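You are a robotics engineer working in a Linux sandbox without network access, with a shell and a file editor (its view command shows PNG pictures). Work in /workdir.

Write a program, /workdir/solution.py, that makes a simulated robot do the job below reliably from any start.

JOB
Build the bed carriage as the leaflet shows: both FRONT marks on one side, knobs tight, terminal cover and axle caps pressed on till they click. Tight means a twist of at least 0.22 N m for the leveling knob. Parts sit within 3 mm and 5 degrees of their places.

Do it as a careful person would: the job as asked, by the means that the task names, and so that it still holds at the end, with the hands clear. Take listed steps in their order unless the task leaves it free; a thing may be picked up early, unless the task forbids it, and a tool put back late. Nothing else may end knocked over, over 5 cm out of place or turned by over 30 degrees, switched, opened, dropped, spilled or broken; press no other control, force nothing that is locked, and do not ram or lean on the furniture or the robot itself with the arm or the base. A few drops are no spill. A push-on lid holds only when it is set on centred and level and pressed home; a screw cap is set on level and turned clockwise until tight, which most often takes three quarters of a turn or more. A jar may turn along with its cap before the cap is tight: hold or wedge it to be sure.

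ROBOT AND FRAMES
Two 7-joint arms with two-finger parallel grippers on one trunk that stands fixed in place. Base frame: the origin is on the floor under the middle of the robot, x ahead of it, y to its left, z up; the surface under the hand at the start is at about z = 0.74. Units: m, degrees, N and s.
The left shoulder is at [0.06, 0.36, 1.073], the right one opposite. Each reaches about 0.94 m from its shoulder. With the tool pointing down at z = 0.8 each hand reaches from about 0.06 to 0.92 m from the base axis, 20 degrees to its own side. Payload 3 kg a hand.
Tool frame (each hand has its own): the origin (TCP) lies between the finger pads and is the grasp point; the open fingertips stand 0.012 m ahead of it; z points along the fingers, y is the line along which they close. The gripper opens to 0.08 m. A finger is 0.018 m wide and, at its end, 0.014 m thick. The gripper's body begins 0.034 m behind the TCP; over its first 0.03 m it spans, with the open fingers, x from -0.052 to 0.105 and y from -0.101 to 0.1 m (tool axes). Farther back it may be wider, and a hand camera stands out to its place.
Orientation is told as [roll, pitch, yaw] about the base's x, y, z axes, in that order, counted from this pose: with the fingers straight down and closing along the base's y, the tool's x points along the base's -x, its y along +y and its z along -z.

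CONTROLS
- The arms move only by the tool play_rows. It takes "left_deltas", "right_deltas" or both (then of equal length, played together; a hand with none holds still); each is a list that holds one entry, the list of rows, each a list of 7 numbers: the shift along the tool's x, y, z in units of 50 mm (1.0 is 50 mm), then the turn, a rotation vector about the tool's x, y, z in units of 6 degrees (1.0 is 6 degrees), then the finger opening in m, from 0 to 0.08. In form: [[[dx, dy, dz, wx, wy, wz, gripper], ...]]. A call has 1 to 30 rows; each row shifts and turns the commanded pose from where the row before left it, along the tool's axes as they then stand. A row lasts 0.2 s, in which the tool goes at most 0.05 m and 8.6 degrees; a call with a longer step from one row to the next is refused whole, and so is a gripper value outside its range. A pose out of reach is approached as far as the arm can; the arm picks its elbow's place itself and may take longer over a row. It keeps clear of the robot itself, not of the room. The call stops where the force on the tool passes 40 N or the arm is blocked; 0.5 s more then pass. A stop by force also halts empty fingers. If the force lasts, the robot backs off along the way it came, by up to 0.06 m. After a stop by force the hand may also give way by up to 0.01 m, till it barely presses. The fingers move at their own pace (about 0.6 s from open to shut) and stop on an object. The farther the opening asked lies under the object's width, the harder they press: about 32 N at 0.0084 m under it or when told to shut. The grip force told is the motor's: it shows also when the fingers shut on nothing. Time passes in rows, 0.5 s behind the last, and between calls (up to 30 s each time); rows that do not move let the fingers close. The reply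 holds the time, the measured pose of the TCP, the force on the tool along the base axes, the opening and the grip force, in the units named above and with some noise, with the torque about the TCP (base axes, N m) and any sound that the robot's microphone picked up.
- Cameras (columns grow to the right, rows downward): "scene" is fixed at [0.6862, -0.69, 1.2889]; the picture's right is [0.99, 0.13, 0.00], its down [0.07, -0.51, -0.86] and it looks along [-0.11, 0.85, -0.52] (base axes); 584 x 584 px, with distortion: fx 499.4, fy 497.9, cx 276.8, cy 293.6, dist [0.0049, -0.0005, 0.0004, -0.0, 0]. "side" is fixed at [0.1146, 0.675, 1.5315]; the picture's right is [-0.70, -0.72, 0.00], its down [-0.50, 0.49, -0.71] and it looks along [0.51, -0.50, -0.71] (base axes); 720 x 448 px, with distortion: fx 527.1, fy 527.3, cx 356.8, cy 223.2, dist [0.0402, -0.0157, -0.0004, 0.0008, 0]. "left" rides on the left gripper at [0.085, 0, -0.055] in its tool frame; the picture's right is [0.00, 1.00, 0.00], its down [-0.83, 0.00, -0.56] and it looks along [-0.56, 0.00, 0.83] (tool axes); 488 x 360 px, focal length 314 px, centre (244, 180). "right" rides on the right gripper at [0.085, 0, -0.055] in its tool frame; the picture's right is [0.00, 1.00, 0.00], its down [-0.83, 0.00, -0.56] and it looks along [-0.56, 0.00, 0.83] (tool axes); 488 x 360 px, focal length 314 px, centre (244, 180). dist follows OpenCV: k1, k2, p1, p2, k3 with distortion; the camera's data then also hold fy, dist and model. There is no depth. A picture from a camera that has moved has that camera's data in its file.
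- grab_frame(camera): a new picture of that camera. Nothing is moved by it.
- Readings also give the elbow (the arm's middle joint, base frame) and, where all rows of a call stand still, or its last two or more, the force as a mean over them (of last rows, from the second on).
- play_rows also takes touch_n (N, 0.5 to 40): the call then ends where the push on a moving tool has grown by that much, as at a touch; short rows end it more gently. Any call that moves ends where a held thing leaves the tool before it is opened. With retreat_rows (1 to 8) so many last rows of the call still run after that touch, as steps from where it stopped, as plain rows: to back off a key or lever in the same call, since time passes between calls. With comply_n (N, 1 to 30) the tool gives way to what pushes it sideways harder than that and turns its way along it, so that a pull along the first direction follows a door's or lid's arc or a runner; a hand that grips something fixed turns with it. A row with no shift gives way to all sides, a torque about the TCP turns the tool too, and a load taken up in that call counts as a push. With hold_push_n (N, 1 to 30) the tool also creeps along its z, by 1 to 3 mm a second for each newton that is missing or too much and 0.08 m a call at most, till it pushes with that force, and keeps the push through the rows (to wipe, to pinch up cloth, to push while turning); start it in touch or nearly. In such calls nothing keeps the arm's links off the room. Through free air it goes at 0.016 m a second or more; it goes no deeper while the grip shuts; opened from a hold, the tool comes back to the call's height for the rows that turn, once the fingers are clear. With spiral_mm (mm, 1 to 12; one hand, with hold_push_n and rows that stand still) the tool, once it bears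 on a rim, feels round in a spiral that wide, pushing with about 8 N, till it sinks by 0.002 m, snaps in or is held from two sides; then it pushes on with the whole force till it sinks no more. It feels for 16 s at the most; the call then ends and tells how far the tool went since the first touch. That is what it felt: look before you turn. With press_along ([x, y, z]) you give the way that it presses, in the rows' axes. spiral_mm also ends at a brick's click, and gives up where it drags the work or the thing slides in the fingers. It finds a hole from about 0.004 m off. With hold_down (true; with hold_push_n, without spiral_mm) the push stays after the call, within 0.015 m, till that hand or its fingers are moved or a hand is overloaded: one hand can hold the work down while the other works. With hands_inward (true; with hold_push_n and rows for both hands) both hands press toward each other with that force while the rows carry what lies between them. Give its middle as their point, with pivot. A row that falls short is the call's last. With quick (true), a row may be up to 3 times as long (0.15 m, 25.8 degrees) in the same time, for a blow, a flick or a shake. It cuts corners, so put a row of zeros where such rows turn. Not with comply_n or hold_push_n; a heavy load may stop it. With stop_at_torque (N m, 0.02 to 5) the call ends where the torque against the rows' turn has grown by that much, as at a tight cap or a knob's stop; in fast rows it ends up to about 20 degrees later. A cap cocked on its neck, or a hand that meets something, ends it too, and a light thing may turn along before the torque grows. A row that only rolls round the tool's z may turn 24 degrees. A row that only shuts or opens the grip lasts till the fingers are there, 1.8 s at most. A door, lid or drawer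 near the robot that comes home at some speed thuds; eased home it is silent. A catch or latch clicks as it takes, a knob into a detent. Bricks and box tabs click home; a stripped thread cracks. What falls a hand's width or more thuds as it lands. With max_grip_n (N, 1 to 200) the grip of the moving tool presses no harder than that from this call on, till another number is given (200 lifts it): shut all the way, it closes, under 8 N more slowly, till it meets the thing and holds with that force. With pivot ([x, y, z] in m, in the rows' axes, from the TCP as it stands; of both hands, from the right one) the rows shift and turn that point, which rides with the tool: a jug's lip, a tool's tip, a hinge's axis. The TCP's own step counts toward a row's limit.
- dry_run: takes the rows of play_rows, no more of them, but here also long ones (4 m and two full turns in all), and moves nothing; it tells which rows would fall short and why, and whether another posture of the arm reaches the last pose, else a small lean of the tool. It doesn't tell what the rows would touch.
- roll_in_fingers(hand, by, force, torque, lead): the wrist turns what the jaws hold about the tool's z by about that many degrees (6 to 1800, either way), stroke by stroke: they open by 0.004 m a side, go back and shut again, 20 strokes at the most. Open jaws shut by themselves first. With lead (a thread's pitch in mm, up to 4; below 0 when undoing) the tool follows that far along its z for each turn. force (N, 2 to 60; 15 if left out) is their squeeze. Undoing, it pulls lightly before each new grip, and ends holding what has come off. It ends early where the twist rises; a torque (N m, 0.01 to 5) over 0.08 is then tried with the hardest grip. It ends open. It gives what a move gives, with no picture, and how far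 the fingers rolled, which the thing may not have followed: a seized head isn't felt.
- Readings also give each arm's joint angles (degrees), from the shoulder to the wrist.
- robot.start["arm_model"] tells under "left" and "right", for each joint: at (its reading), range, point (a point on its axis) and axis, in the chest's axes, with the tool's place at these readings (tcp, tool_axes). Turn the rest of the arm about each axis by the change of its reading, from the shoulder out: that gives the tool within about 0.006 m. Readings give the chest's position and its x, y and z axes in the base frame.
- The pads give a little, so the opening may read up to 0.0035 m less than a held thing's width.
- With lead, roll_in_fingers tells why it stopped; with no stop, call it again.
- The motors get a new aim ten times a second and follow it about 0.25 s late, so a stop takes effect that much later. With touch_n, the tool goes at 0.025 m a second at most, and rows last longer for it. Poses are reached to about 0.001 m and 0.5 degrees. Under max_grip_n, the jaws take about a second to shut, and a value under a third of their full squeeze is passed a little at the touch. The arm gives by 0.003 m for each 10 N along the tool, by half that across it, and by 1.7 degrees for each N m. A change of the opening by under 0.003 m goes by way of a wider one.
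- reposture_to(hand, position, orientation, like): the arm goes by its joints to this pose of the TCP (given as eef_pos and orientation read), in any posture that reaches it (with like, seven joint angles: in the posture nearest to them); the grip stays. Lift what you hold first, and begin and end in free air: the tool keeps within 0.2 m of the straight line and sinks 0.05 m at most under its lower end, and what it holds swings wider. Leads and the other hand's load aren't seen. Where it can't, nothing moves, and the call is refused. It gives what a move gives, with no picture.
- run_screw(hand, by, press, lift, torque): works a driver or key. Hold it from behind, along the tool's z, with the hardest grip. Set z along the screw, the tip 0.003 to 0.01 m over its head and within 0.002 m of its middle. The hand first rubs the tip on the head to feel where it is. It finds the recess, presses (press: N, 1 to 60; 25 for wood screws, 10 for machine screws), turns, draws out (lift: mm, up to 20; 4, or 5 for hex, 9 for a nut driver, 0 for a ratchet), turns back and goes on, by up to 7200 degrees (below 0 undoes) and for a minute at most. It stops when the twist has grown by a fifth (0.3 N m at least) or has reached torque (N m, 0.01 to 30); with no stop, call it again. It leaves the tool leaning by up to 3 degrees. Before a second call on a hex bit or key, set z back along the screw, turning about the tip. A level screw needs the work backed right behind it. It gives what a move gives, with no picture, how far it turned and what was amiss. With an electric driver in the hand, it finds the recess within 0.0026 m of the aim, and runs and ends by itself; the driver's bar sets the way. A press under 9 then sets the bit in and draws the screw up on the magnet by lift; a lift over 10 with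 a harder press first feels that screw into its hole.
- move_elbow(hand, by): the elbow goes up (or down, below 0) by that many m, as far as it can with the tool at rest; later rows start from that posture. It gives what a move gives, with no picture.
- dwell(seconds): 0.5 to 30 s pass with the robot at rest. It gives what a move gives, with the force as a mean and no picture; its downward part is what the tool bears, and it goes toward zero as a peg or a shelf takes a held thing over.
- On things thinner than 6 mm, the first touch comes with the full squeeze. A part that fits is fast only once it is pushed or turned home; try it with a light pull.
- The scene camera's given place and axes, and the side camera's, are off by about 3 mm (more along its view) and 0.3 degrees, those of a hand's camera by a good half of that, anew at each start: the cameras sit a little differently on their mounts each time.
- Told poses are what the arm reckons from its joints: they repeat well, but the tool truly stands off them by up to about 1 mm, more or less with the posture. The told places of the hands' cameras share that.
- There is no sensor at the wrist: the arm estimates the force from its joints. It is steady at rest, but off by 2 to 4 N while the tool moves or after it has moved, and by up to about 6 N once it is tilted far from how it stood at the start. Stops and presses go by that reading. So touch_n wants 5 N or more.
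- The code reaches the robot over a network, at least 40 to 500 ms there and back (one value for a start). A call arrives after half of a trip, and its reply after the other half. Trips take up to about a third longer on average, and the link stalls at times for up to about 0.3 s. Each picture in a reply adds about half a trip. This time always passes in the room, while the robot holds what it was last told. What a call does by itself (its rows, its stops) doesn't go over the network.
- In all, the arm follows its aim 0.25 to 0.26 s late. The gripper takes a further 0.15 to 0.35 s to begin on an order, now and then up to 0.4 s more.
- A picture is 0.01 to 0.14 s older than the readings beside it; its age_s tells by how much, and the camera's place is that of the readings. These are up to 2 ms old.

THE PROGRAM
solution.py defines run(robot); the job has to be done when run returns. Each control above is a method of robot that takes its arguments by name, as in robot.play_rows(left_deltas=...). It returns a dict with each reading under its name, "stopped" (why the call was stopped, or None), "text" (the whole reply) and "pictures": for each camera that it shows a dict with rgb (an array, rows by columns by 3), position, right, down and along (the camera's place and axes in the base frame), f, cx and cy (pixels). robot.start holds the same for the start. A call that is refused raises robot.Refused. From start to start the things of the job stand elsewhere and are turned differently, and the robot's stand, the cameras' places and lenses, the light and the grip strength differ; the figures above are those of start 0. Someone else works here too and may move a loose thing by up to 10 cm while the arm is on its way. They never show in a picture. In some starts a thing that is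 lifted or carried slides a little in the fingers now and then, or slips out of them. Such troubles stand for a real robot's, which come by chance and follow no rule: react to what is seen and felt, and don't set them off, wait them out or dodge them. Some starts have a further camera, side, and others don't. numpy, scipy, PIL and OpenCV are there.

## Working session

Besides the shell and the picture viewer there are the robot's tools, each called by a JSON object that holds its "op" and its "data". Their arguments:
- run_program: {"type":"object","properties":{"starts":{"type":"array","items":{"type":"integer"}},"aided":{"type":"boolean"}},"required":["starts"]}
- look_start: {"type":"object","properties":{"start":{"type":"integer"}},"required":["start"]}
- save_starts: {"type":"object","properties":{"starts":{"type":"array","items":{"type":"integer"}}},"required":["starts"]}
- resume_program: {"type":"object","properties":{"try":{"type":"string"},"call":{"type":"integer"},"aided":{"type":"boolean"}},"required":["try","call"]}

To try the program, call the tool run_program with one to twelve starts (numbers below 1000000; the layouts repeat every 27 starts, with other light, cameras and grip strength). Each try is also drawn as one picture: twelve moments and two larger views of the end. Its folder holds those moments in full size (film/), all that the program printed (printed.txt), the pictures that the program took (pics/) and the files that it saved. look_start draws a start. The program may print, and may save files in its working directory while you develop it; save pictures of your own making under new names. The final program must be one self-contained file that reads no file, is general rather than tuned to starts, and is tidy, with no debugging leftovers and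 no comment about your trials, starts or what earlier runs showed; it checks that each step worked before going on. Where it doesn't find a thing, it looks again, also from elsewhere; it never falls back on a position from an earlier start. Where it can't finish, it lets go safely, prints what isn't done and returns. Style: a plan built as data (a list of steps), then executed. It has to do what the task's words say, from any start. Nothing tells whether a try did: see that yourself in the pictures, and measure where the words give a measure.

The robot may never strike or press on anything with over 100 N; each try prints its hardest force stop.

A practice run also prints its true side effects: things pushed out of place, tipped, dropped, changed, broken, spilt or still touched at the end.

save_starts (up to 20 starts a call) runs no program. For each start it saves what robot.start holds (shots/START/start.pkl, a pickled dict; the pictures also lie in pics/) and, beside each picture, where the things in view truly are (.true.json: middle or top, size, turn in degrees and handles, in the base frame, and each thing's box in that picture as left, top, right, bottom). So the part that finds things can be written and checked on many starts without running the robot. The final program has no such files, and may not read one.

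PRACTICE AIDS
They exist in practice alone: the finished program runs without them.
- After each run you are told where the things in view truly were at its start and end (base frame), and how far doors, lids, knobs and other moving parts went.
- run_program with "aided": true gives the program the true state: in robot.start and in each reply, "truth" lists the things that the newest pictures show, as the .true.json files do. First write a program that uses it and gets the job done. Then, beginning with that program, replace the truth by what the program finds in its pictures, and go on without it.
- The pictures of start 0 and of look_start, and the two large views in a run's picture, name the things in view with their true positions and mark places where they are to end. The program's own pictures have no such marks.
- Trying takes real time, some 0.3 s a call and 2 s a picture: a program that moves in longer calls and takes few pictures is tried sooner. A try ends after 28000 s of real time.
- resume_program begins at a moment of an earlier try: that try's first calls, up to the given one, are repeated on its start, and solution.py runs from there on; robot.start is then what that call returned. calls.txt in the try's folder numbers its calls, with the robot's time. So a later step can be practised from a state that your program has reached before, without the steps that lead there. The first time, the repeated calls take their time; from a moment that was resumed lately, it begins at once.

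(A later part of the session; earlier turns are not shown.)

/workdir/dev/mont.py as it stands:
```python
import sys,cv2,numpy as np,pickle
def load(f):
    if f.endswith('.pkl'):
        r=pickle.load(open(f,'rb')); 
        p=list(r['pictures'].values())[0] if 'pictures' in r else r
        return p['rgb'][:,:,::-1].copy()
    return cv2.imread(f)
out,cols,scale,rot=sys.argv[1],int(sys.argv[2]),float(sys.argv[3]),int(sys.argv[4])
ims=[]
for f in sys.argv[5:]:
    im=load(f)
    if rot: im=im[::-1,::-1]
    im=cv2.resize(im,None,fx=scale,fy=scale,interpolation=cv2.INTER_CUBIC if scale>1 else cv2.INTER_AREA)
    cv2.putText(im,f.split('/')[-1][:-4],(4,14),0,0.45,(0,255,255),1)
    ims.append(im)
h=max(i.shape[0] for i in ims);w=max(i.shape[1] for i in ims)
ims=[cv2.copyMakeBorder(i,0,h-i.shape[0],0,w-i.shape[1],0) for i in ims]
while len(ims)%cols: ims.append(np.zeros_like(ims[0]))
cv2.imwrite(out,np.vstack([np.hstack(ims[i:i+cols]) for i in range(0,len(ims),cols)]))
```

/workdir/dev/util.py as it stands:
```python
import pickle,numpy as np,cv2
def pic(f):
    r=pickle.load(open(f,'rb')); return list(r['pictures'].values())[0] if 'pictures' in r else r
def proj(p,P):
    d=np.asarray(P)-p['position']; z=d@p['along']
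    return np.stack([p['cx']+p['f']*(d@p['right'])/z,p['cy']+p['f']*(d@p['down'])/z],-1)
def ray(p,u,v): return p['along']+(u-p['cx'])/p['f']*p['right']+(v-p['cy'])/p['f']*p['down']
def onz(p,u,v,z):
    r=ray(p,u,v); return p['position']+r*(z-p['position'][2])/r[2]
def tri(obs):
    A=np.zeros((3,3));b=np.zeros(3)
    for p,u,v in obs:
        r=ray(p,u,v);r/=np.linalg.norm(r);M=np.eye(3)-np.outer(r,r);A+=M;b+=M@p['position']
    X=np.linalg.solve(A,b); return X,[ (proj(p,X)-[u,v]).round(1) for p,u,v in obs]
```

View /workdir/tmp/m1.png

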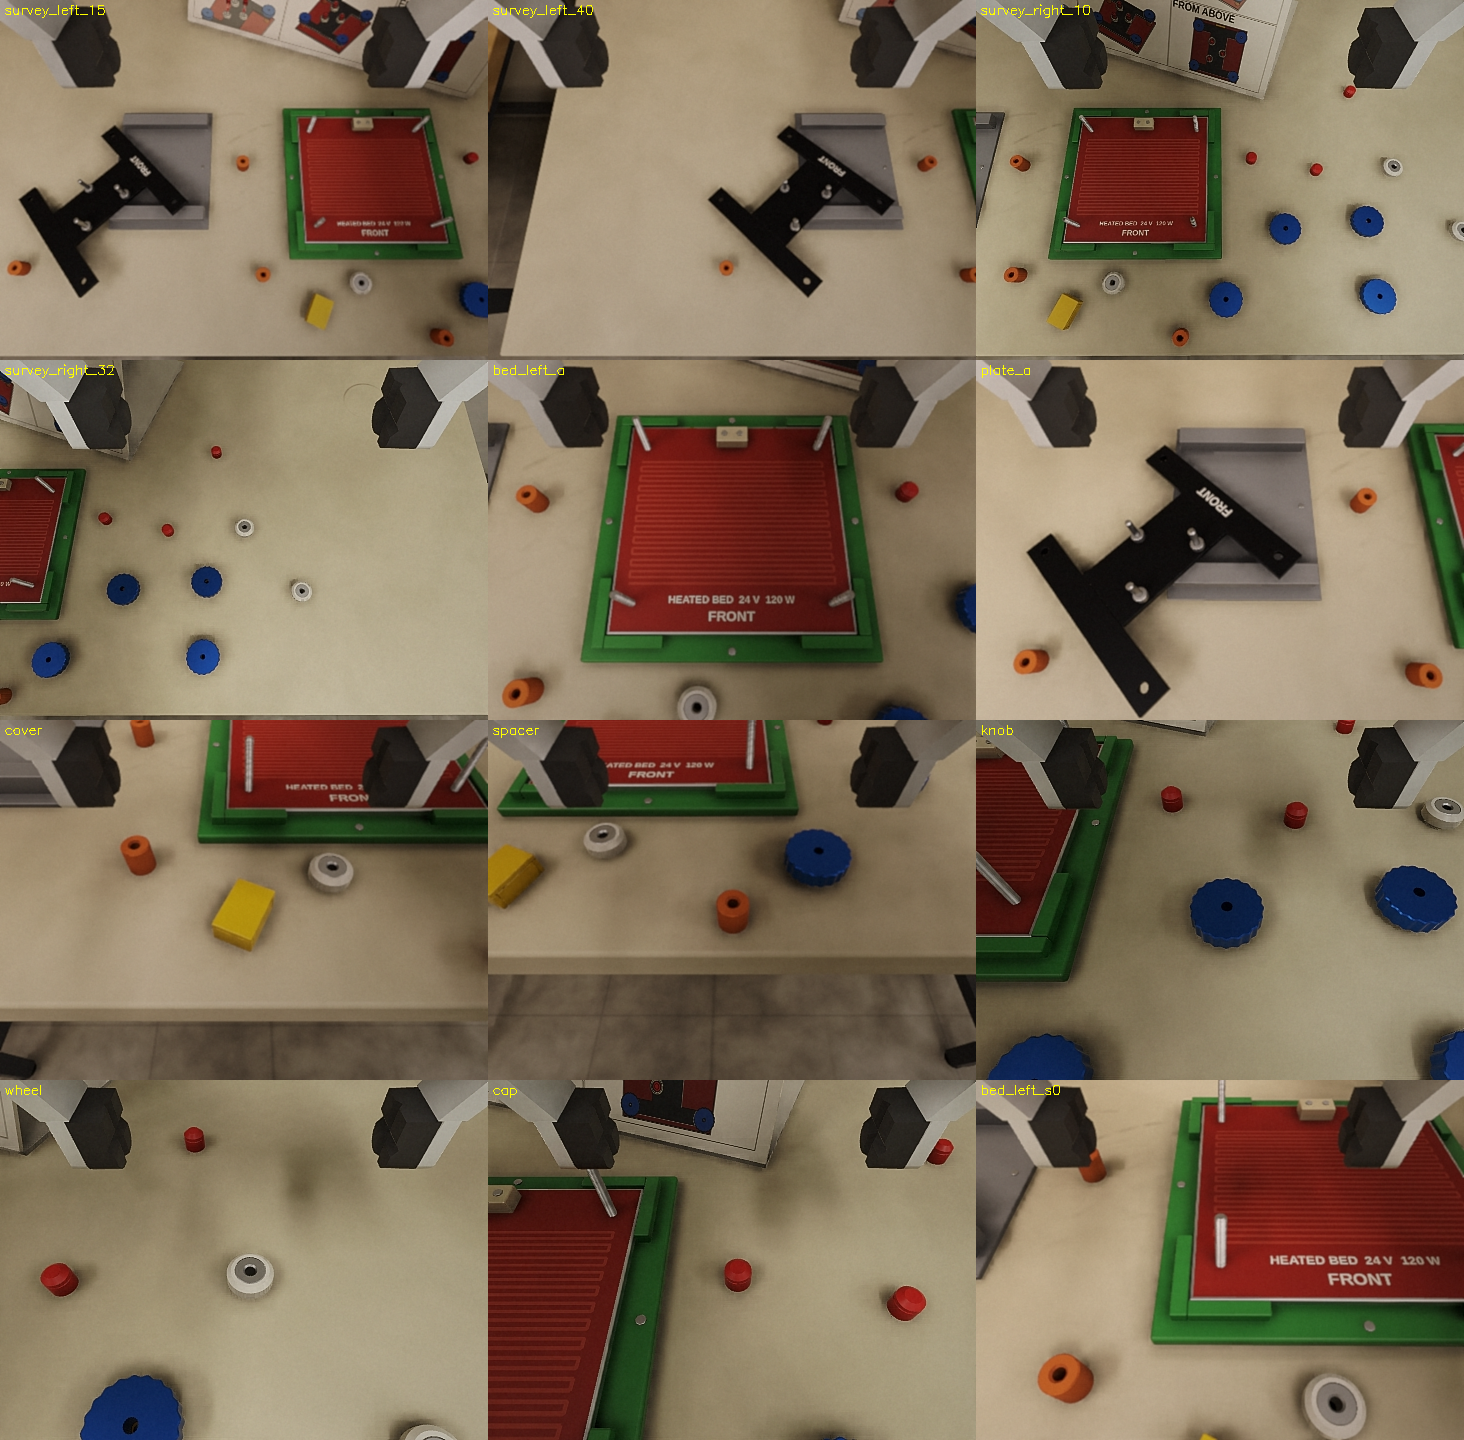

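View /workdir/start0/pics/000_scene.png

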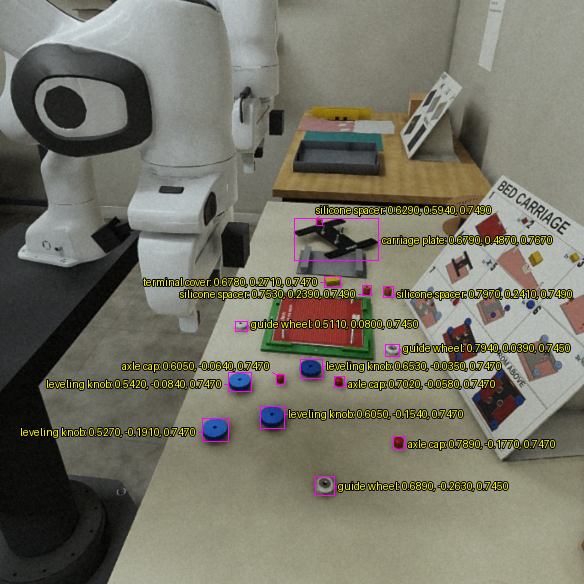

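```bash
cd /workdir; python3 dev/mont.py tmp/m1.png 3 1 1 runs/004_start0/{fing1,sp2,sp6}.pkl runs/005_start0/{c3,s1b,p3}.pkl runs/006_start0/p7.pkl runs/007_start0/{k1,ka}.pkl runs/009_start0/{wheel1,cap1,cap3}.pkl; ls runs/010_start12/film runs/010_start12/pics | head -30; cat shots/0/pics/000_scene.true.json | head -c 900
```

```text
runs/010_start12/film:
00_0s.png
01_5s.png
02_16s.png
03_22s.png
04_30s.png
05_35s.png
06_47s.png
07_54s.png
08_61s.png
09_66s.png
10_79s.png
11_79s.png

runs/010_start12/pics:
000_left.json
000_left.png
000_right.json
000_right.png
000_scene.json
000_scene.png
000_side.json
000_side.png
003_left.json
003_left.png
004_right.json
004_right.png
008_right.json
008_right.png
009_left.json
{"time_s": 0.0, "things": [{"name": "silicone spacer", "centre": [0.753, 0.239, 0.749], "size": [0.016, 0.016, 0.018], "yaw": 87.0, "tilt": 0, "foot_top_z": [0.74, 0.758], "box": [362, 285, 371, 295]}, {"name": "silicone spacer", "centre": [0.646, 0.54, 0.749], "size": [0.016, 0.016, 0.018], "yaw": 80.0, "tilt": 0, "foot_top_z": [0.74, 0.758]}, {"name": "silicone spacer", "centre": [0.797, 0.241, 0.749], "size": [0.016, 0.016, 0.018], "yaw": -135.0, "tilt": 0, "foot_top_z": [0.74, 0.758], "box": [383, 286, 393, 297]}, {"name": "silicone spacer", "centre": [0.629, 0.594, 0.749], "size": [0.016, 0.016, 0.018], "yaw": 165.0, "tilt": 0, "foot_top_z": [0.74, 0.758], "box": [316, 218, 322, 225]}, {"name": "carriage plate", "centre": [0.679, 0.487, 0.767], "size": [0.16, 0.148, 0.029], "yaw": 43.0, "tilt": 6, "foot_top_z": [0.744, 0.789], "box": [294, 218, 378, 260]}, {"name": "guide wheel", "c
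```

View /workdir/tmp/m1.png

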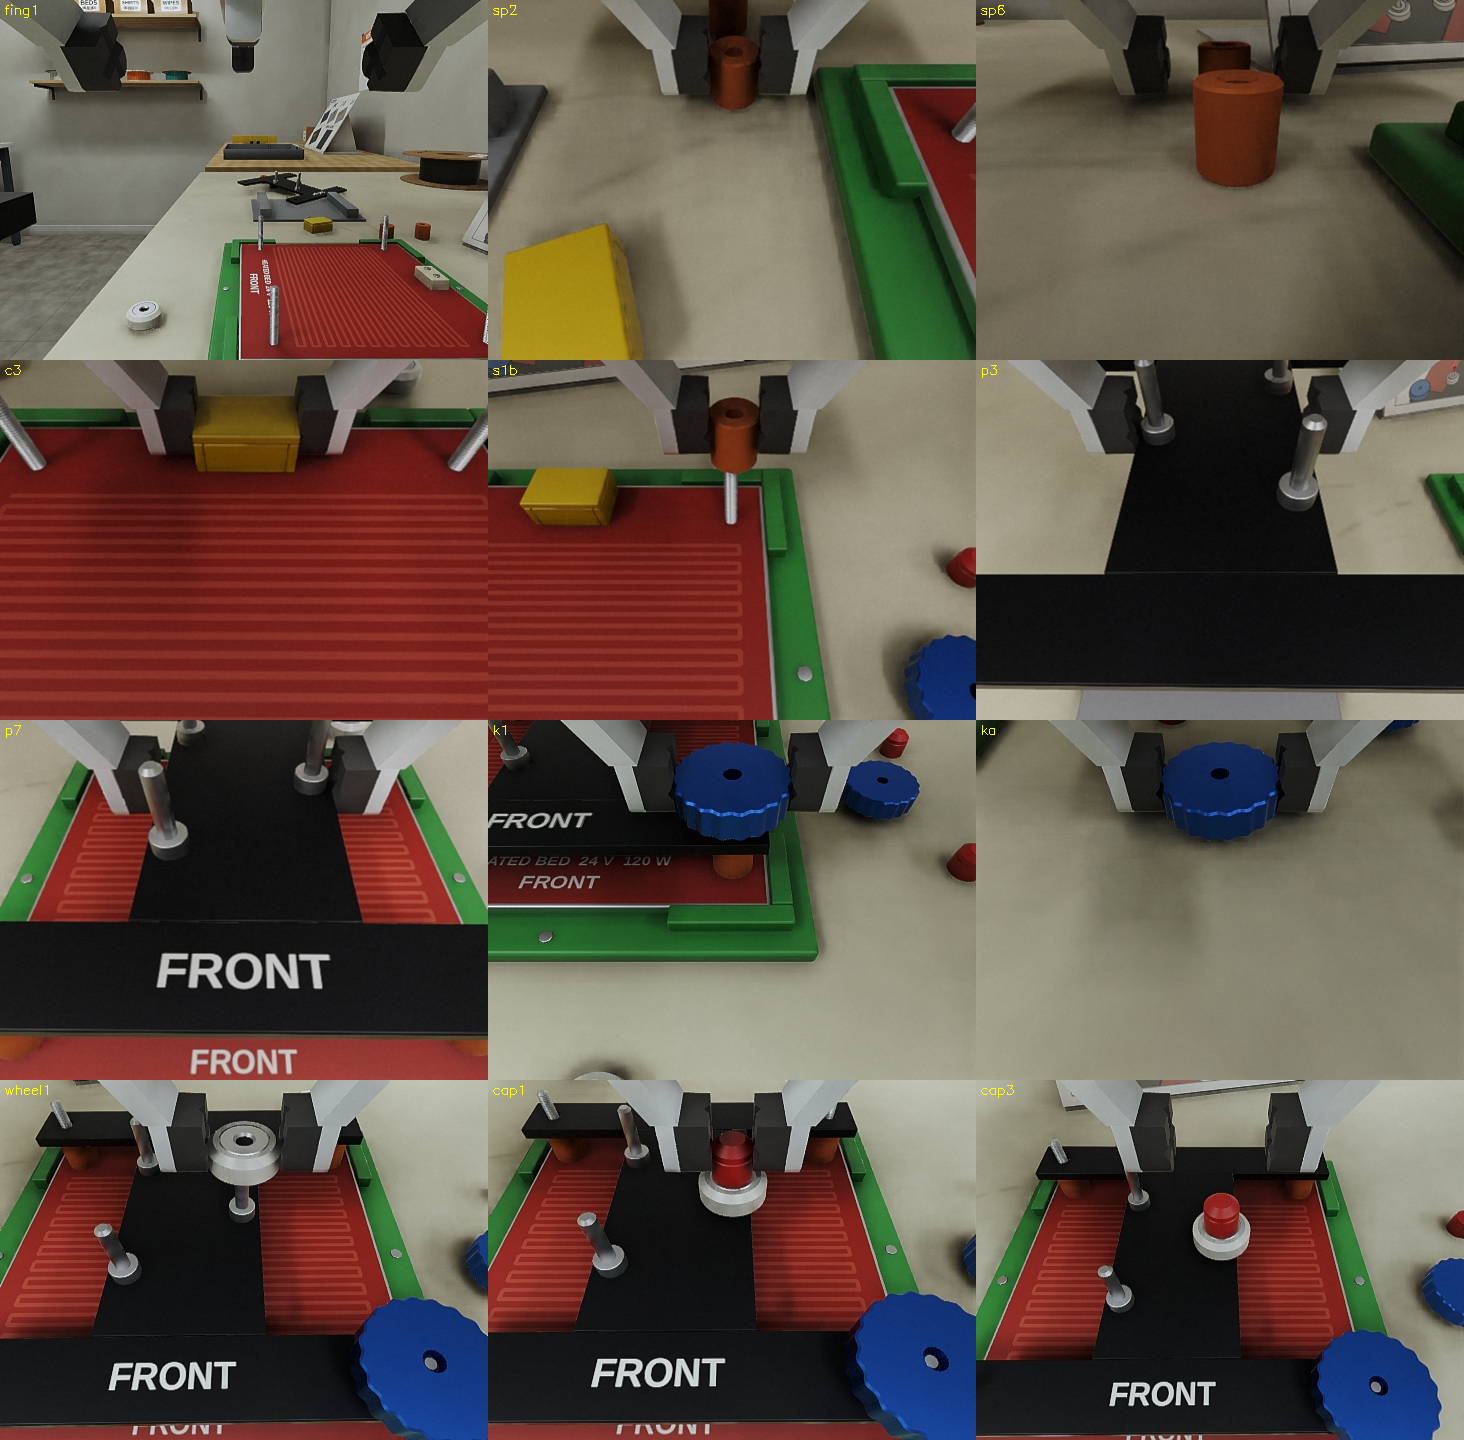

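```bash
cd /workdir; cat > tmp/grip.py <<'E'
import sys; sys.path.insert(0,'dev')
from util import *
from scipy.spatial.transform import Rotation as Rot
def rpy(r=0,p=0,y=0): return Rot.from_euler('xyz',[r,p,y],degrees=True).as_matrix()@np.diag([-1.,1,-1])
tiles=[]
for s in range(27):
    st=pickle.load(open(f'shots/{s}/start.pkl','rb'))
    for cam in ('scene','side'):
        if cam not in st['pictures']: continue
        p=st['pictures'][cam]
        for h in('left','right'):
            P=np.array(st[h+'_eef_pos']);R=rpy(*st[h+'_orientation'])
            d=P+[0,0,.06]-p['position']; dist=np.linalg.norm(d); el=np.degrees(np.arcsin(-d[2]/dist)); az=np.degrees(np.arctan2(d[1],d[0]))
            uv=proj(p,P+[0,0,.06]); H,W=p['rgb'].shape[:2]
            if 90<uv[0]<W-90 and 70<uv[1]<H-60 and dist<.75: print(s,cam,h,round(dist,2),round(el),round(az)); tiles.append((el,az,s,cam,h))
E
python3 tmp/grip.py
```

```text
0 scene right 0.52 25 108
3 side left 0.74 77 63
4 side left 0.75 79 24
5 scene left 0.69 14 -62
6 scene left 0.74 8 -62
6 side right 0.68 22 131
8 side right 0.62 37 57
9 side right 0.68 63 117
12 scene left 0.6 13 -86
12 side right 0.73 66 -103
13 scene right 0.6 18 109
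15 scene left 0.63 14 -73
15 side left 0.71 75 98
15 side right 0.71 69 -84
16 scene right 0.55 15 79
17 side right 0.73 41 174
20 scene right 0.51 3 95
20 side left 0.73 79 142
21 scene left 0.71 -3 -43
24 scene left 0.73 1 -48
25 scene right 0.65 8 52
26 scene right 0.6 7 34
```

```bash
cd /workdir; cat > tmp/grip2.py <<'E'
import sys; sys.path.insert(0,'dev')
from util import *
from scipy.spatial.transform import Rotation as Rot
def rpy(r=0,p=0,y=0): return Rot.from_euler('xyz',[r,p,y],degrees=True).as_matrix()@np.diag([-1.,1,-1])
tiles=[]
for s,cam,h,plane in((20,'scene','right','xz'),(12,'scene','left','xz'),(26,'scene','right','yz'),(21,'scene','left','yz')):
    st=pickle.load(open(f'shots/{s}/start.pkl','rb')); p=st['pictures'][cam]
    P=np.array(st[h+'_eef_pos']);R=rpy(*st[h+'_orientation'])
    a,z=np.meshgrid(np.arange(-140,140,.4),np.arange(-230,30,.4))
    L=np.zeros(a.shape+(3,));L[...,0 if plane=='xz' else 1]=a;L[...,2]=z
    X=L*1e-3@R.T+P; d=X-p['position']
    uv,_=cv2.projectPoints((d@np.array([p['right'],p['down'],p['along']]).T).reshape(-1,3),np.zeros(3),np.zeros(3),np.array([[p['f'],0,p['cx']],[0,p['fy'],p['cy']],[0,0,1]]),np.array(p['dist']))
    uv=uv.reshape(a.shape+(2,)).astype(np.float32)
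    im=cv2.remap(p['rgb'][...,::-1].copy(),uv[...,0],uv[...,1],cv2.INTER_CUBIC); im=(255*(im/255.)**.7).astype(np.uint8)
    for k in range(-140,140,20): x=int((k+140)/.4); im[:,x]=im[:,x]//2+np.uint8([0,100,0]); cv2.putText(im,str(k),(x,12),0,.4,(0,255,255))
    for k in (-200,-160,-120,-100,-80,-64,-50,-34,0,12): y=int((k+230)/.4); im[y]=im[y]//2+np.uint8([0,100,0]); cv2.putText(im,str(k),(0,y),0,.4,(0,255,255))
    tiles.append(im)
cv2.imwrite('tmp/m1.png',np.vstack([np.hstack(tiles[:2]),np.hstack(tiles[2:])]))
E
python3 tmp/grip2.py
```

```text
(no output)
```

View /workdir/tmp/m1.png

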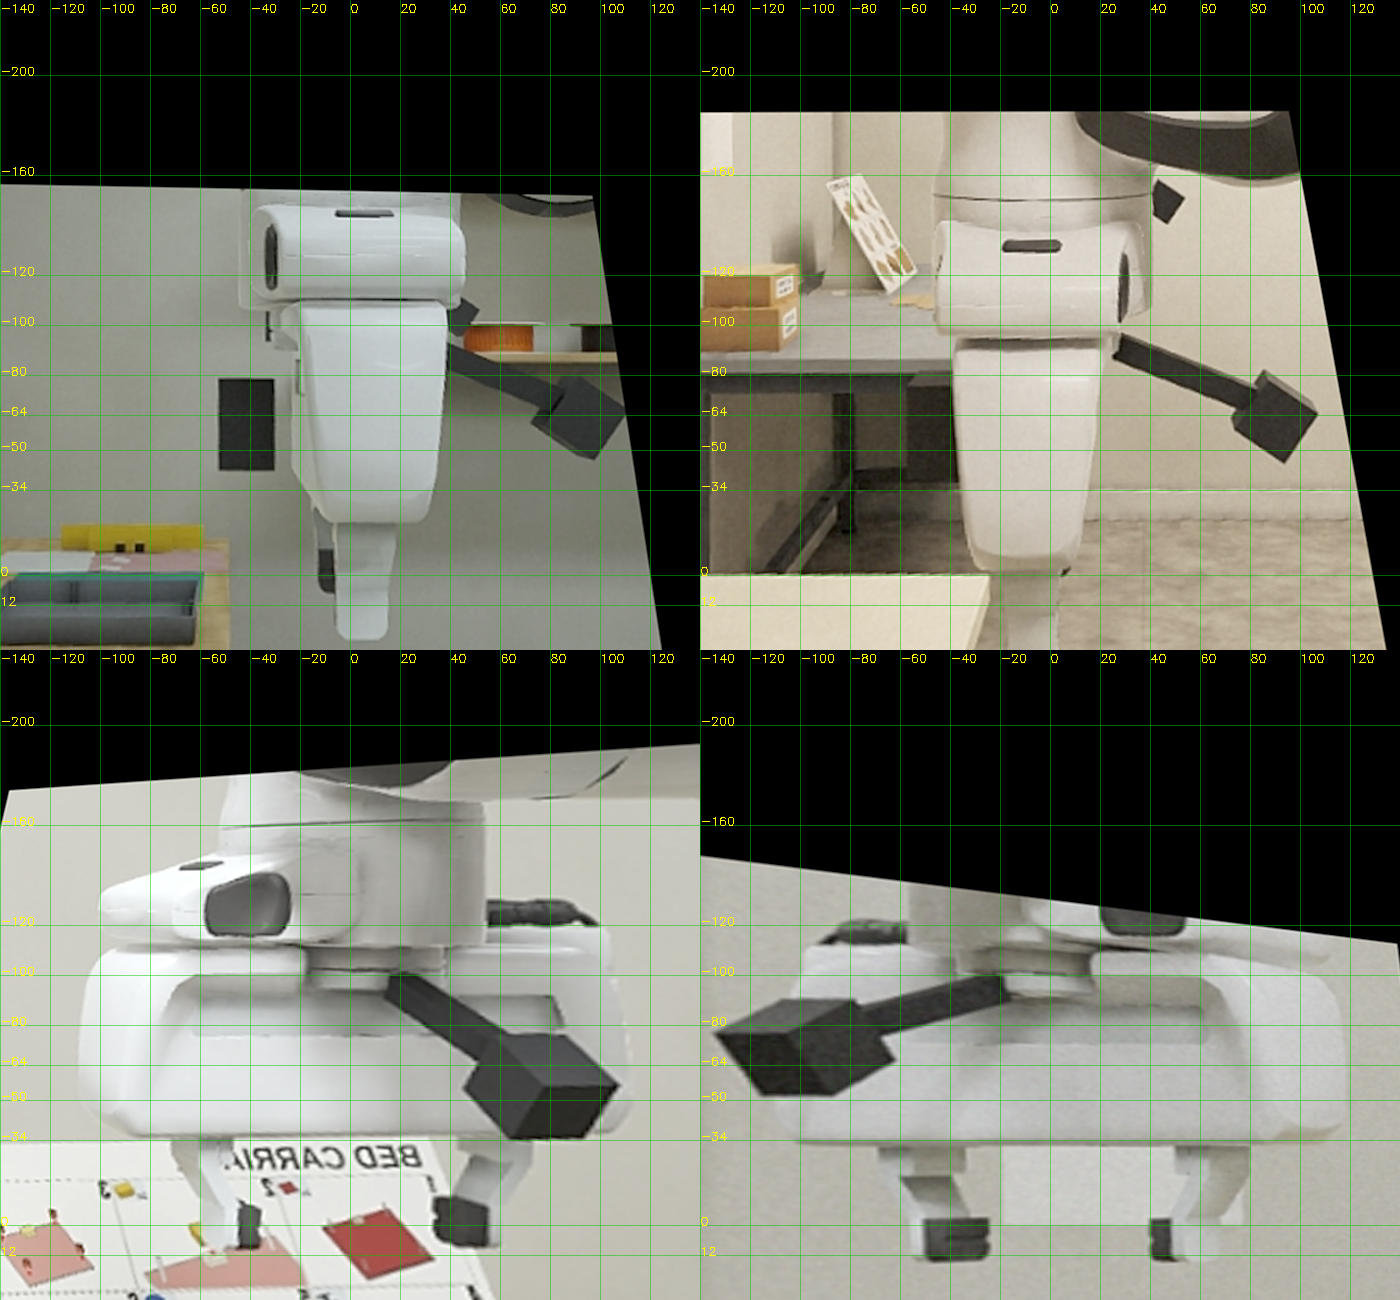

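```bash
cd /workdir
cat > tmp/f1.py <<'E'
import sys; sys.path.insert(0,'dev')
from util import *
import glob
T=[]
for s,h in((1,'left'),(1,'right'),(12,'left'),(20,'right')):
    ims=[pic(f)['rgb'] for f in glob.glob(f'runs/010_start{s}/survey_{h}*.pkl')]
    im=ims[0][250:360,:,::-1]
    im=np.hstack([im[:,20:150],im[:,338:468]])
    im=cv2.resize((255*(im/255.)**.7).astype(np.uint8),None,fx=3,fy=3,interpolation=cv2.INTER_CUBIC)
    for v in range(260,360,20): cv2.putText(im,str(v),(370,int((v-250+.5)*3)),0,.4,(0,255,255)); im[int((v-250+.5)*3),330:450]=0
    for u in range(40,150,20): cv2.putText(im,str(u),(int((u-20+.5)*3),12),0,.4,(0,255,255)); im[:50,int((u-20+.5)*3)]=0
    T.append(im)
cv2.imwrite('tmp/m1.png',np.vstack([np.hstack(T[:2]),np.hstack(T[2:])]))
E
python3 tmp/f1.py
```

```text
(no output)
```

View /workdir/tmp/m1.png

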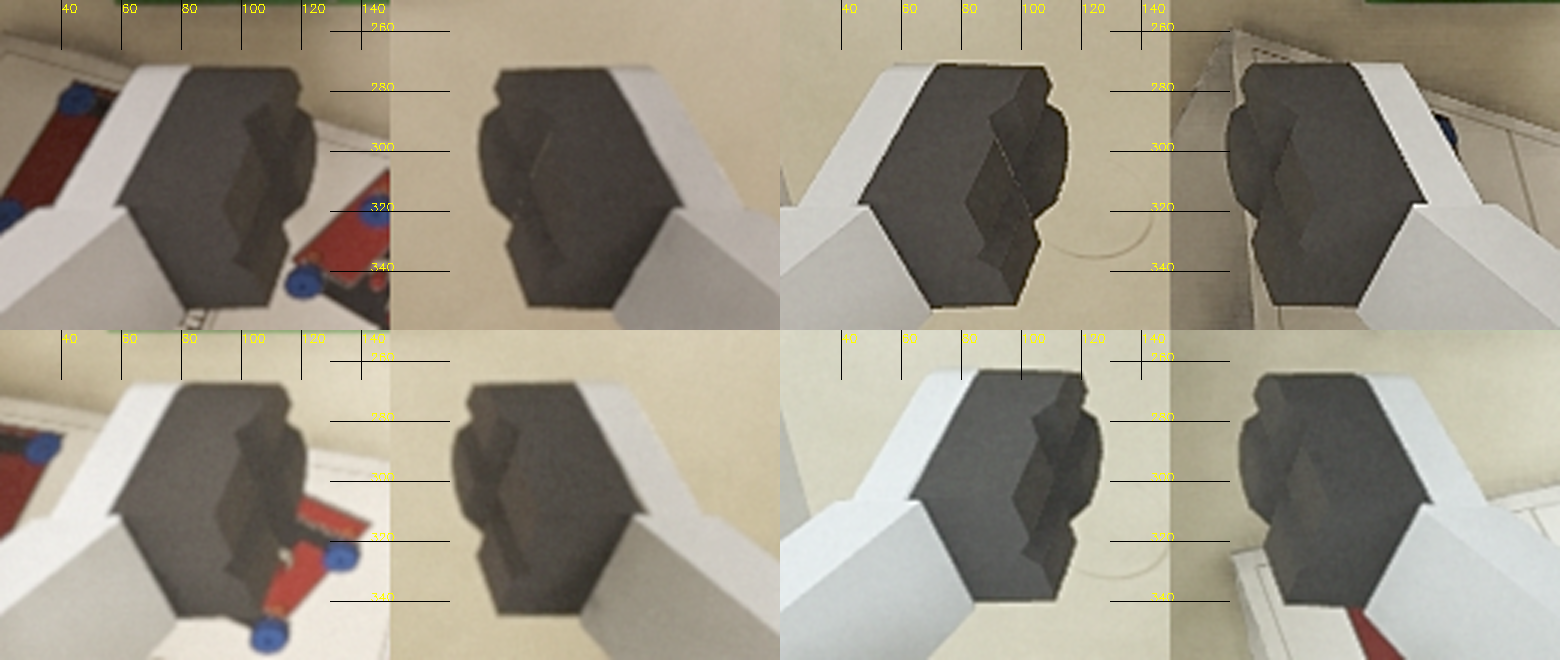

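```bash
mkdir -p /workdir/src; cd /workdir; cat > tmp/core.py <<'E'
import cv2
import numpy as np
from scipy.optimize import least_squares
from scipy.spatial.transform import Rotation
MM=.001
DOWN=np.diag([-1.,1,-1])
def turn(axis, degrees): return Rotation.from_euler(axis, degrees, degrees=True).as_matrix()
class Pose:
    def __init__(self, at, axes=np.eye(3)):
        self.at, self.axes = np.array(at, float), axes
    def __call__(self, points): return np.asarray(points) @ self.axes.T + self.at
    def local(self, points): return (np.asarray(points) - self.at) @ self.axes
    def __mul__(self, other): return Pose(self(other.at), self.axes @ other.axes)
    def inverse(self): return Pose(self.local(np.zeros(3)), self.axes.T)
CAMERA = Pose([0.085, 0, -0.055], np.array([[0, 1, 0], [-0.8290, 0, -0.5592], [-0.5592, 0, 0.8290]]).T)
class View:
    def __init__(self, picture, mount=np.zeros(3)):
        self.rgb = picture['rgb'].astype(np.float32)
        axes = np.array([picture['right'], picture['down'], picture['along']]).T
        self.told = Pose(picture['position'], axes)
        self.eye = self.told * Pose(mount)
        self.f, self.centre = picture['f'], np.array([picture['cx'], picture['cy']]) - 0.5
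    def project(self, points):
        q = self.eye.local(points)
        return self.centre + self.f * q[..., :2] / np.maximum(q[..., 2:], 1e-3)
    def onto(self, pixels, z):
        q = (np.asarray(pixels) - self.centre) / self.f
        rays = q @ self.eye.axes[:, :2].T + self.eye.axes[:, 2]
        return self.eye.at + rays * (z - self.eye.at[2]) / np.minimum(rays[..., 2:], -1e-3)
    def sees(self,uv): return (uv>2).all(-1)&(uv<[485,357]).all(-1)
def sample(field, pixels):
    return cv2.remap(field, pixels.astype(np.float32), None, cv2.INTER_LINEAR, borderMode=cv2.BORDER_REPLICATE)
def line_outline(lines, count=16):
    """lines: (start, end, outward)"""
    lines=np.array(lines,float)
    t=np.linspace(0,1,count)[None,:,None]
    points=(lines[:,:1]*(1-t)+lines[:,1:2]*t).reshape(-1,3)
    along=np.repeat(lines[:,1]-lines[:,0],count,0); out=np.repeat(lines[:,2],count,0)
    def outline(view,pose):
        uv=view.project(pose(points))
        tang=view.project(pose(points+1e-3*along))-uv
        n=tang[:,::-1]*[1,-1]; n/=np.linalg.norm(n,axis=1,keepdims=True)+1e-12
        n*=np.sign(((view.project(pose(points+1e-4*out))-uv)*n).sum(1,keepdims=True))
        return points,n
    return outline
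def hull_outline(points):
    def outline(view,pose):
        uv=view.project(pose(points))
        hull=cv2.convexHull(uv.astype(np.float32),returnPoints=False)[:,0]
        a,b=hull,np.roll(hull,-1); length=np.linalg.norm(uv[b]-uv[a],axis=1); ends=np.cumsum(length)
        s=(np.arange(48)+.5)/48*ends[-1]; k=np.searchsorted(ends,s); t=((ends[k]-s)/length[k])[:,None]
        n=(uv[b]-uv[a])[k,::-1]*[1,-1]/length[k,None]
        return points[a[k]]*t+points[b[k]]*(1-t),n
    return outline
def fit(sights, outline, guess, spread, least, reaches=(8,4,2)):
    spread=np.array(spread,float); free=spread>0
    def posed(x):
        d=np.zeros(6); d[free]=x*spread[free]
        return guess*Pose(d[:3]*MM,Rotation.from_rotvec(d[3:],degrees=True).as_matrix())
    x=np.zeros(free.sum())
    for reach in reaches:
        found=[];seen=0
        for view,field in sights:
            points,n=outline(view,posed(x)); uv=view.project(posed(x)(points))
            s=np.arange(-reach,reach+.1,.25)
            at=uv[:,None]+s[:,None]*n[:,None]
            drop=sum(w*sample(field,at-k*n[:,None]) for k,w in((1.5,.5),(.75,.5),(-.75,-.5),(-1.5,-.5)))
            k=drop.argmax(1); vis=view.sees(uv); ok=vis&(drop.max(1)>least)&(k>0)&(k<len(s)-1); seen+=vis.sum()
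            found.append((view,points[ok],at[np.arange(len(k)),k][ok],n[ok]))
        def misses(x):
            pose=posed(x)
            return np.concatenate([((v.project(pose(p))-e)*n).sum(1) for v,p,e,n in found]+[x])
        r=least_squares(misses,x,loss='cauchy',f_scale=max(.7,reach/4)); x=r.x
    m=np.abs(r.fun[:-len(x)])
    return posed(x),(m<1.2).sum()/max(seen,1),(np.median(m) if len(m) else 9)
def rings(*specs,count=40):
    a=np.linspace(0,2*np.pi,count,endpoint=False)
    return np.vstack([np.c_[r*np.cos(a),r*np.sin(a),np.full(count,z)] for r,z in specs])*MM
E
cat > tmp/f2.py <<'E'
import sys; sys.path.insert(0,'dev'); sys.path.insert(0,'tmp')
from util import pic; import pickle,glob
from core import *
np.set_printoptions(precision=2,suppress=True,linewidth=200)
st=pickle.load(open('shots/0/start.pkl','rb'));p=st['pictures']['left']
R=turn('xyz',st['left_orientation'])@DOWN
print(np.array2string(R.T@np.array([p['right'],p['down'],p['along']]).T,precision=4),R.T@(p['position']-st['left_eef_pos']),p['position'],p['right'])
def pad(g):
    y,zt,zb,x=g[:4]; y2=g[4]
    L=[]
    for s in(1,-1):
        L+=[[[x,s*y,zt-1.5],[x,s*y,zb+1.5],[0,-s,0]],[[x-2,s*y2,zb],[-x+2,s*y2,zb],[0,-s,0]]]
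        L+=[[[x,s*42,zt],[x,s*46.5,zt],[0,0,-1]],[[-x,s*42,zb],[-x,s*46.5,zb],[1,0,0]]]
    return np.array(L)*MM
G=[48.5,12,-4,9,48.5]
for s in(1,3,7,12,16,20):
  for h in('left','right'):
    vs=[View(pic(f)) for f in sorted(glob.glob(f'runs/010_start{s}/*_{h}*.pkl'))]
    for v in vs: v.eye=CAMERA
    P,sc,m=fit([(v,np.log(v.rgb.mean(2)+20)) for v in vs],line_outline(pad(G)),Pose([0,0,0]),[3,3,3,0,0,0],.15,(14,8,3,2))
    print(s,h,-P.at@CAMERA.axes*1e3,round(sc,2),round(m,2))
v=vs[0];im=cv2.resize(v.rgb[240:,:,::-1].astype(np.uint8),None,fx=3,fy=3,interpolation=cv2.INTER_CUBIC)
for u in v.project(P(line_outline(pad(G))(v,P)[0])): cv2.circle(im,(int((u[0]+.5)*3),int((u[1]-240+.5)*3)),1,(0,0,255),-1)
cv2.imwrite('tmp/m1.png',im)
E
python3 tmp/f2.py
```

```text
[[ 0.0004 -0.8259 -0.5637]
 [ 1.     -0.0009  0.0019]
 [-0.002  -0.5637  0.8259]] [ 0.09 -0.   -0.05] [0.44 0.2  1.09] [0. 1. 0.]
1 left [-0.79 -0.8   3.48] 0.73 0.49
1 right [ 2.41 -0.55  3.6 ] 0.64 0.49
3 left [ 1.19 -0.2   3.61] 0.73 0.49
3 right [-1.11 -0.21  0.34] 0.72 0.56
7 left [1.3  1.47 3.36] 0.65 0.48
7 right [ 0.01 -0.07  1.64] 0.71 0.52
12 left [1.23 0.04 0.89] 0.67 0.29
12 right [-1.08 -0.48  3.59] 0.76 0.5
16 left [-0.72  0.29  2.49] 0.74 0.5
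16 right [ 0.22  1.28 -1.24] 0.76 0.53
20 left [-0.94 -0.06 -1.92] 0.69 0.52
20 right [-0.1   0.96 -0.04] 0.61 0.41
```

View /workdir/tmp/m1.png

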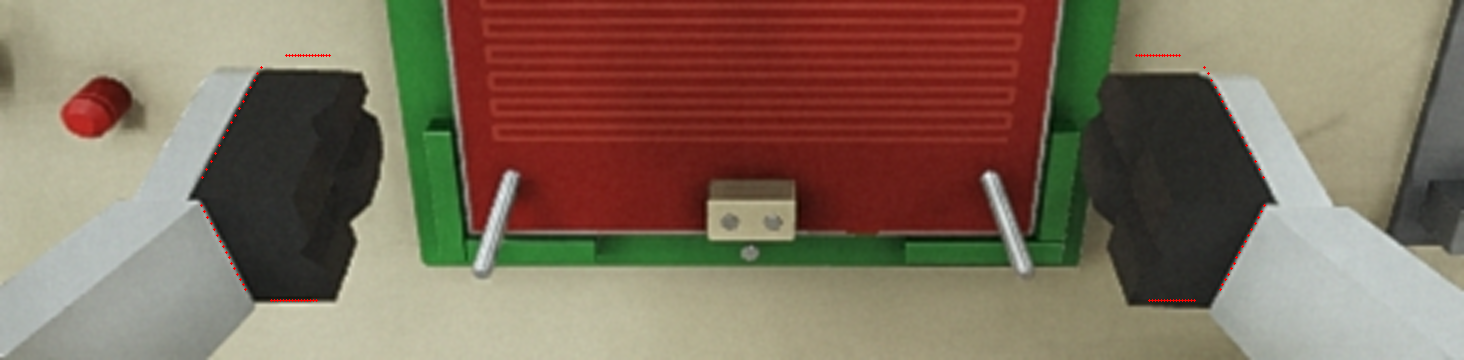

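```bash
cd /workdir; cat > tmp/f3.py <<'E'
import sys; sys.path.insert(0,'dev'); sys.path.insert(0,'tmp')
from util import pic; import pickle,glob
from core import *
import core
np.set_printoptions(precision=2,suppress=True,linewidth=200)
A=[];V=[];O=[]
for s in range(27):
    st=pickle.load(open(f'shots/{s}/start.pkl','rb'))
    for h in('left','right'):
        p=st['pictures'][h];R=turn('xyz',st[h+'_orientation'])@DOWN
        A.append(R.T@np.array([p['right'],p['down'],p['along']]).T);O.append(R.T@(p['position']-st[h+'_eef_pos'])); V.append(View(p))
print(np.array2string(np.mean(A,0),precision=5),np.array2string(np.mean(O,0),precision=5), np.degrees(np.arctan2(-np.mean(A,0)[0,2],np.mean(A,0)[2,2])))
a=np.degrees(np.arctan2(-np.mean(A,0)[0,2],np.mean(A,0)[2,2]))
CAM=Pose([.085,0,-.055],turn('y',-a)@turn('z',90)); print(CAM.axes)
for v in V: v.eye=CAM
def pad(g):
    L=[]
    for s in(1,-1):
        L+=[[[9,s*g[0],8],[9,s*g[1],-3],[0,-s,0]],[[7,s*g[2],-4],[-7,s*g[3],-4],[0,-s,0]]]
        L+=[[[9,s*42,g[4]],[9,s*46.5,g[4]],[0,0,-1]],[[-9,s*42,g[5]],[-9,s*46.5,g[5]],[1,0,0]]]
    return np.array(L)*MM
G=np.array([48.0,48.0,48.0,48.0,10,-4.])
for it in range(4):
    F=[np.log(v.rgb.mean(2)+20) for v in V]
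    Ps=[fit([(v,f)],line_outline(pad(G)),Pose([0,0,0]),[3,3,3,0,0,0],.15,(14,8,3,2)) for v,f in zip(V,F)]
    M=np.array([-P[0].at@CAM.axes*1e3 for P in Ps]); print(G,'mean',M.mean(0),'sd',M.std(0),np.mean([P[1] for P in Ps]),np.min([P[1] for P in Ps]),np.mean([P[2] for P in Ps]))
    mean=np.mean([P[0].at for P in Ps],0)
    obs=[]
    for v,f,P in zip(V,F,Ps):
        pts,n=line_outline(pad(G))(v,P[0]); uv=v.project(P[0](pts)); s=np.arange(-4,4.1,.125); at=uv[:,None]+s[:,None]*n[:,None]
        drop=sum(w*sample(f,at-k*n[:,None]) for k,w in((1.5,.5),(.75,.5),(-.75,-.5),(-1.5,-.5))); k=drop.argmax(1); ok=(drop.max(1)>.15)&(k>0)&(k<len(s)-1)&v.sees(uv)
        obs.append((v,P[0].at-mean,ok,at[np.arange(len(k)),k],n))
    def res(g):
        pts=line_outline(pad(g))(V[0],Pose([0,0,0]))[0]
        return np.concatenate([((v.project(pts+d)-e)*n).sum(1)[ok] for v,d,ok,e,n in obs])
    G=least_squares(res,G,loss='cauchy',f_scale=1).x
print(G)
for s in(1,3,7,12,16,20):
  for h in('left','right'):
    vs=[View(pic(f)) for f in sorted(glob.glob(f'runs/010_start{s}/*_{h}*.pkl'))]
    for v in vs: v.eye=CAM
    P,sc,m=fit([(v,np.log(v.rgb.mean(2)+20)) for v in vs],line_outline(pad(G)),Pose([0,0,0]),[3,3,3,0,0,0],.15,(14,8,3,2))
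    print(s,h,-P.at@CAM.axes*1e3,round(sc,2),round(m,2),M[2*s+(h=='right')])
E
python3 tmp/f3.py; python3 tmp/pnp.py | grep mount
```

```text
[[-0.00021 -0.82685 -0.56243]
 [ 1.      -0.00035  0.00014]
 [-0.00031 -0.56243  0.82685]] [ 0.08494 -0.00005 -0.05478] 34.22350292816337
[[ 0.   -0.83 -0.56]
 [ 1.    0.    0.  ]
 [ 0.   -0.56  0.83]]
[48. 48. 48. 48. 10. -4.] mean [0.04 0.2  2.83] sd [0.91 0.91 1.68] 0.9535590277777778 0.8046875 0.4327032733977618
[49.28 49.35 50.03 50.02  9.18 -5.4 ] mean [ 0.04 -0.01 -0.01] sd [0.95 0.92 1.74] 0.9645543981481481 0.8359375 0.20300505537006086
[49.26 49.35 50.09 49.99  9.15 -5.38] mean [ 0.04 -0.   -0.01] sd [0.95 0.92 1.74] 0.9655671296296297 0.828125 0.2095110882457703
[49.26 49.35 50.09 49.99  9.15 -5.38] mean [ 0.04 -0.   -0.01] sd [0.95 0.93 1.74] 0.9660011574074074 0.828125 0.20674672062697627
[49.26 49.35 50.09 49.99  9.15 -5.38]
1 left [-0.81 -1.03  1.69] 0.97 0.24 [-0.81 -1.06  1.69]
1 right [ 2.54 -0.72  1.71] 0.98 0.24 [ 2.54 -0.72  1.68]
3 left [ 1.21 -0.38  1.84] 0.98 0.25 [ 1.2  -0.38  1.83]
3 right [-1.14 -0.45 -1.56] 0.96 0.02 [-1.14 -0.46 -1.57]
7 left [1.34 1.27 1.59] 0.98 0.25 [1.35 1.26 1.55]
7 right [ 0.02 -0.27 -0.19] 0.96 0.23 [ 0.03 -0.3  -0.22]
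12 left [ 1.25 -0.3  -0.98] 0.95 0.24 [ 1.25 -0.33 -0.99]
12 right [-1.1  -0.71  1.8 ] 0.98 0.24 [-1.11 -0.73  1.77]
16 left [-0.73  0.1   0.68] 0.97 0.01 [-0.74  0.09  0.66]
16 right [ 0.26  1.02 -3.24] 0.98 0.25 [ 0.26  1.04 -3.3 ]
20 left [-0.98 -0.32 -3.87] 0.96 0.25 [-0.99 -0.31 -3.87]
20 right [-0.08  0.66 -1.91] 0.89 0.48 [-0.08  0.63 -1.91]
1 left bed [609.54 -90.14 758.03  -0.17  -1.     0.1 ] mount [-1.55  1.44 -0.5  -0.15 -0.26  0.18] rms 0.25
1 right bed [609.28 -90.63 756.33   0.24  -1.07  -0.24] mount [ 3.5   1.3   1.51 -0.17  0.35 -0.19] rms 0.35
3 left bed [760.23 -90.55 754.07  -0.06  -0.49  -0.01] mount [ 1.99 -0.69  3.    0.23  0.12 -0.01] rms 0.22
3 right bed [759.5  -92.55 755.25   0.04  -0.78  -0.1 ] mount [-0.51  0.66 -1.78  0.1   0.18  0.09] rms 0.27
7 left bed [610.38 -39.37 755.19  -0.01  -0.92  -0.01] mount [ 0.62  2.83  1.62 -0.14 -0.19  0.19] rms 0.3
7 right bed [609.85 -41.53 756.28   0.21  -0.78   0.  ] mount [ 0.2   2.56 -1.08 -0.46  0.06  0.01] rms 0.3
12 left bed [809.12   9.99 754.24  -0.17   0.04  -0.02] mount [ 2.28  1.2  -0.79 -0.13  0.13 -0.04] rms 0.26
12 right bed [809.     8.91 753.56   0.11   0.13  -0.05] mount [-2.78  0.23  3.06  0.   -0.45 -0.16] rms 0.24
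16 left bed [759.79  10.53 755.56  -0.07  -0.57   0.26] mount [ 0.17  1.31  0.57 -0.08  0.3   0.06] rms 0.28
16 right bed [760.51   8.85 754.87   0.12  -0.84  -0.12] mount [-0.4   2.35 -3.3  -0.17 -0.18 -0.22] rms 0.32
20 left bed [760.61   9.28 753.92  -0.2   -0.67  -0.09] mount [ 2.88 -0.3  -2.04  0.14  0.89  0.15] rms 0.35
20 right bed [759.87   7.96 755.89   0.17  -0.6   -0.21] mount [ 0.39  2.53 -2.4  -0.08  0.25  0.07] rms 0.26
```

```bash
cd /workdir; cat >> tmp/core.py <<'E'
CAMERA = Pose([0.085, 0, -0.055], turn('y',-34.22)@turn('z',90))
PAD=np.array([l for s in (1,-1) for l in ([[9,s*49.3,8],[9,s*49.3,-3],[0,-s,0]],[[7,s*50.05,-4],[-7,s*50.05,-4],[0,-s,0]],[[9,s*42,9.15],[9,s*46.5,9.15],[0,0,-1]],[[-9,s*42,-5.4],[-9,s*46.5,-5.4],[1,0,0]])])*MM
def calibrate(p):
    v=View(p); v.eye=CAMERA
    P,sc,m=fit([(v,np.log(v.rgb.mean(2)+20))],line_outline(PAD),Pose([0,0,0]),[3,3,3,0,0,0],.15,(14,8,3,2))
    return -P.at@CAMERA.axes
E
cat > tmp/c1.py <<'E'
import sys; sys.path.insert(0,'dev'); sys.path.insert(0,'tmp')
from util import pic; import pickle,glob,json
from core import *
np.set_printoptions(precision=2,suppress=True,linewidth=200)
import matplotlib; matplotlib.use('Agg')
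E
python3 tmp/c1.py; cat > tmp/c1.py <<'E'
import sys; sys.path.insert(0,'dev'); sys.path.insert(0,'tmp')
from util import pic; import pickle,glob,json
from core import *
np.set_printoptions(precision=2,suppress=True,linewidth=200)
S={}
def add(p,truth):
    v=View(p,calibrate(p)); im=cv2.GaussianBlur(v.rgb,(0,0),.7)
    for t in truth:
        if 'plate' in t['name'] or t['tilt']: continue
        c=np.array(t['centre']); r=t['size'][0]/2 if 'cover' not in t['name'] else .01
        if np.linalg.norm(c-v.eye.at)>.55: continue
        uv=v.project(rings((r*750,5),(r*750,-3),count=12)+c)
        if not v.sees(uv).all() or (uv[:,1]>255).any(): continue
        S.setdefault(t['name'],[]).append(sample(im,uv[None])[0])
    if 1:
        S.setdefault('finger',[]).append(im[325:345,20:40].reshape(-1,3)[::20])
for s in range(27):
    st=pickle.load(open(f'shots/{s}/start.pkl','rb'))
    for h in('left','right'):
        add(st['pictures'][h],json.load(open(f'shots/{s}/pics/000_{h}.true.json'))['things'])
for f in glob.glob('runs/010*/*.pkl'):
    r=pickle.load(open(f,'rb')); add(pic(f),r['truth'])
for k,L in S.items():
    M=np.array([np.median(x,0) for x in L]); hsv=cv2.cvtColor(M[None]/255,cv2.COLOR_RGB2HSV)[0]; hsv[:,0]=(hsv[:,0]+60)%360-60
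    print(k,len(L)); print(np.percentile(np.c_[hsv[:,0],hsv[:,1],hsv[:,2]*255],[0,2,10,50,90,98,100],axis=0).T)
E
python3 tmp/c1.py
```

```text
silicone spacer 189
[[ 11.28  15.14  18.28  23.06  27.46  28.91  30.41]
 [  0.03   0.64   0.7    0.76   0.82   0.85   0.91]
 [ 17.15  68.25 108.26 157.58 189.16 202.96 213.2 ]]
guide wheel 145
[[ 18.09  29.32  32.77  39.27  64.65 108.53 190.99]
 [  0.02   0.02   0.06   0.14   0.22   0.25   0.32]
 [106.11 111.76 122.22 151.93 188.46 200.85 215.43]]
terminal cover 59
[[ 43.24  44.49  46.54  51.72  54.45  55.31  57.8 ]
 [  0.46   0.59   0.72   0.85   0.91   0.93   0.93]
 [118.53 136.98 161.71 188.05 216.66 222.16 230.32]]
leveling knob 167
[[212.65 217.11 218.35 220.   221.6  222.35 222.84]
 [  0.73   0.77   0.79   0.82   0.85   0.87   0.88]
 [ 39.78  52.46  64.51  90.86 135.02 158.32 181.45]]
axle cap 125
[[  1.54   2.15   3.24   4.76   6.6    8.11   8.57]
 [  0.63   0.66   0.68   0.76   0.82   0.83   0.84]
 [ 90.    94.76 106.19 136.82 158.48 167.69 172.92]]
finger 189
[[  7.84  23.75  29.75  44.   170.96 201.26 245.81]
 [  0.01   0.02   0.03   0.07   0.15   0.23   0.24]
 [103.18 120.13 137.45 172.67 203.5  226.07 239.06]]Traceback (most recent call last):
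  File "/workdir/tmp/c1.py", line 5, in <module>
    import matplotlib; matplotlib.use('Agg')
    ^^^^^^^^^^^^^^^^^
ModuleNotFoundError: No module named 'matplotlib'
```

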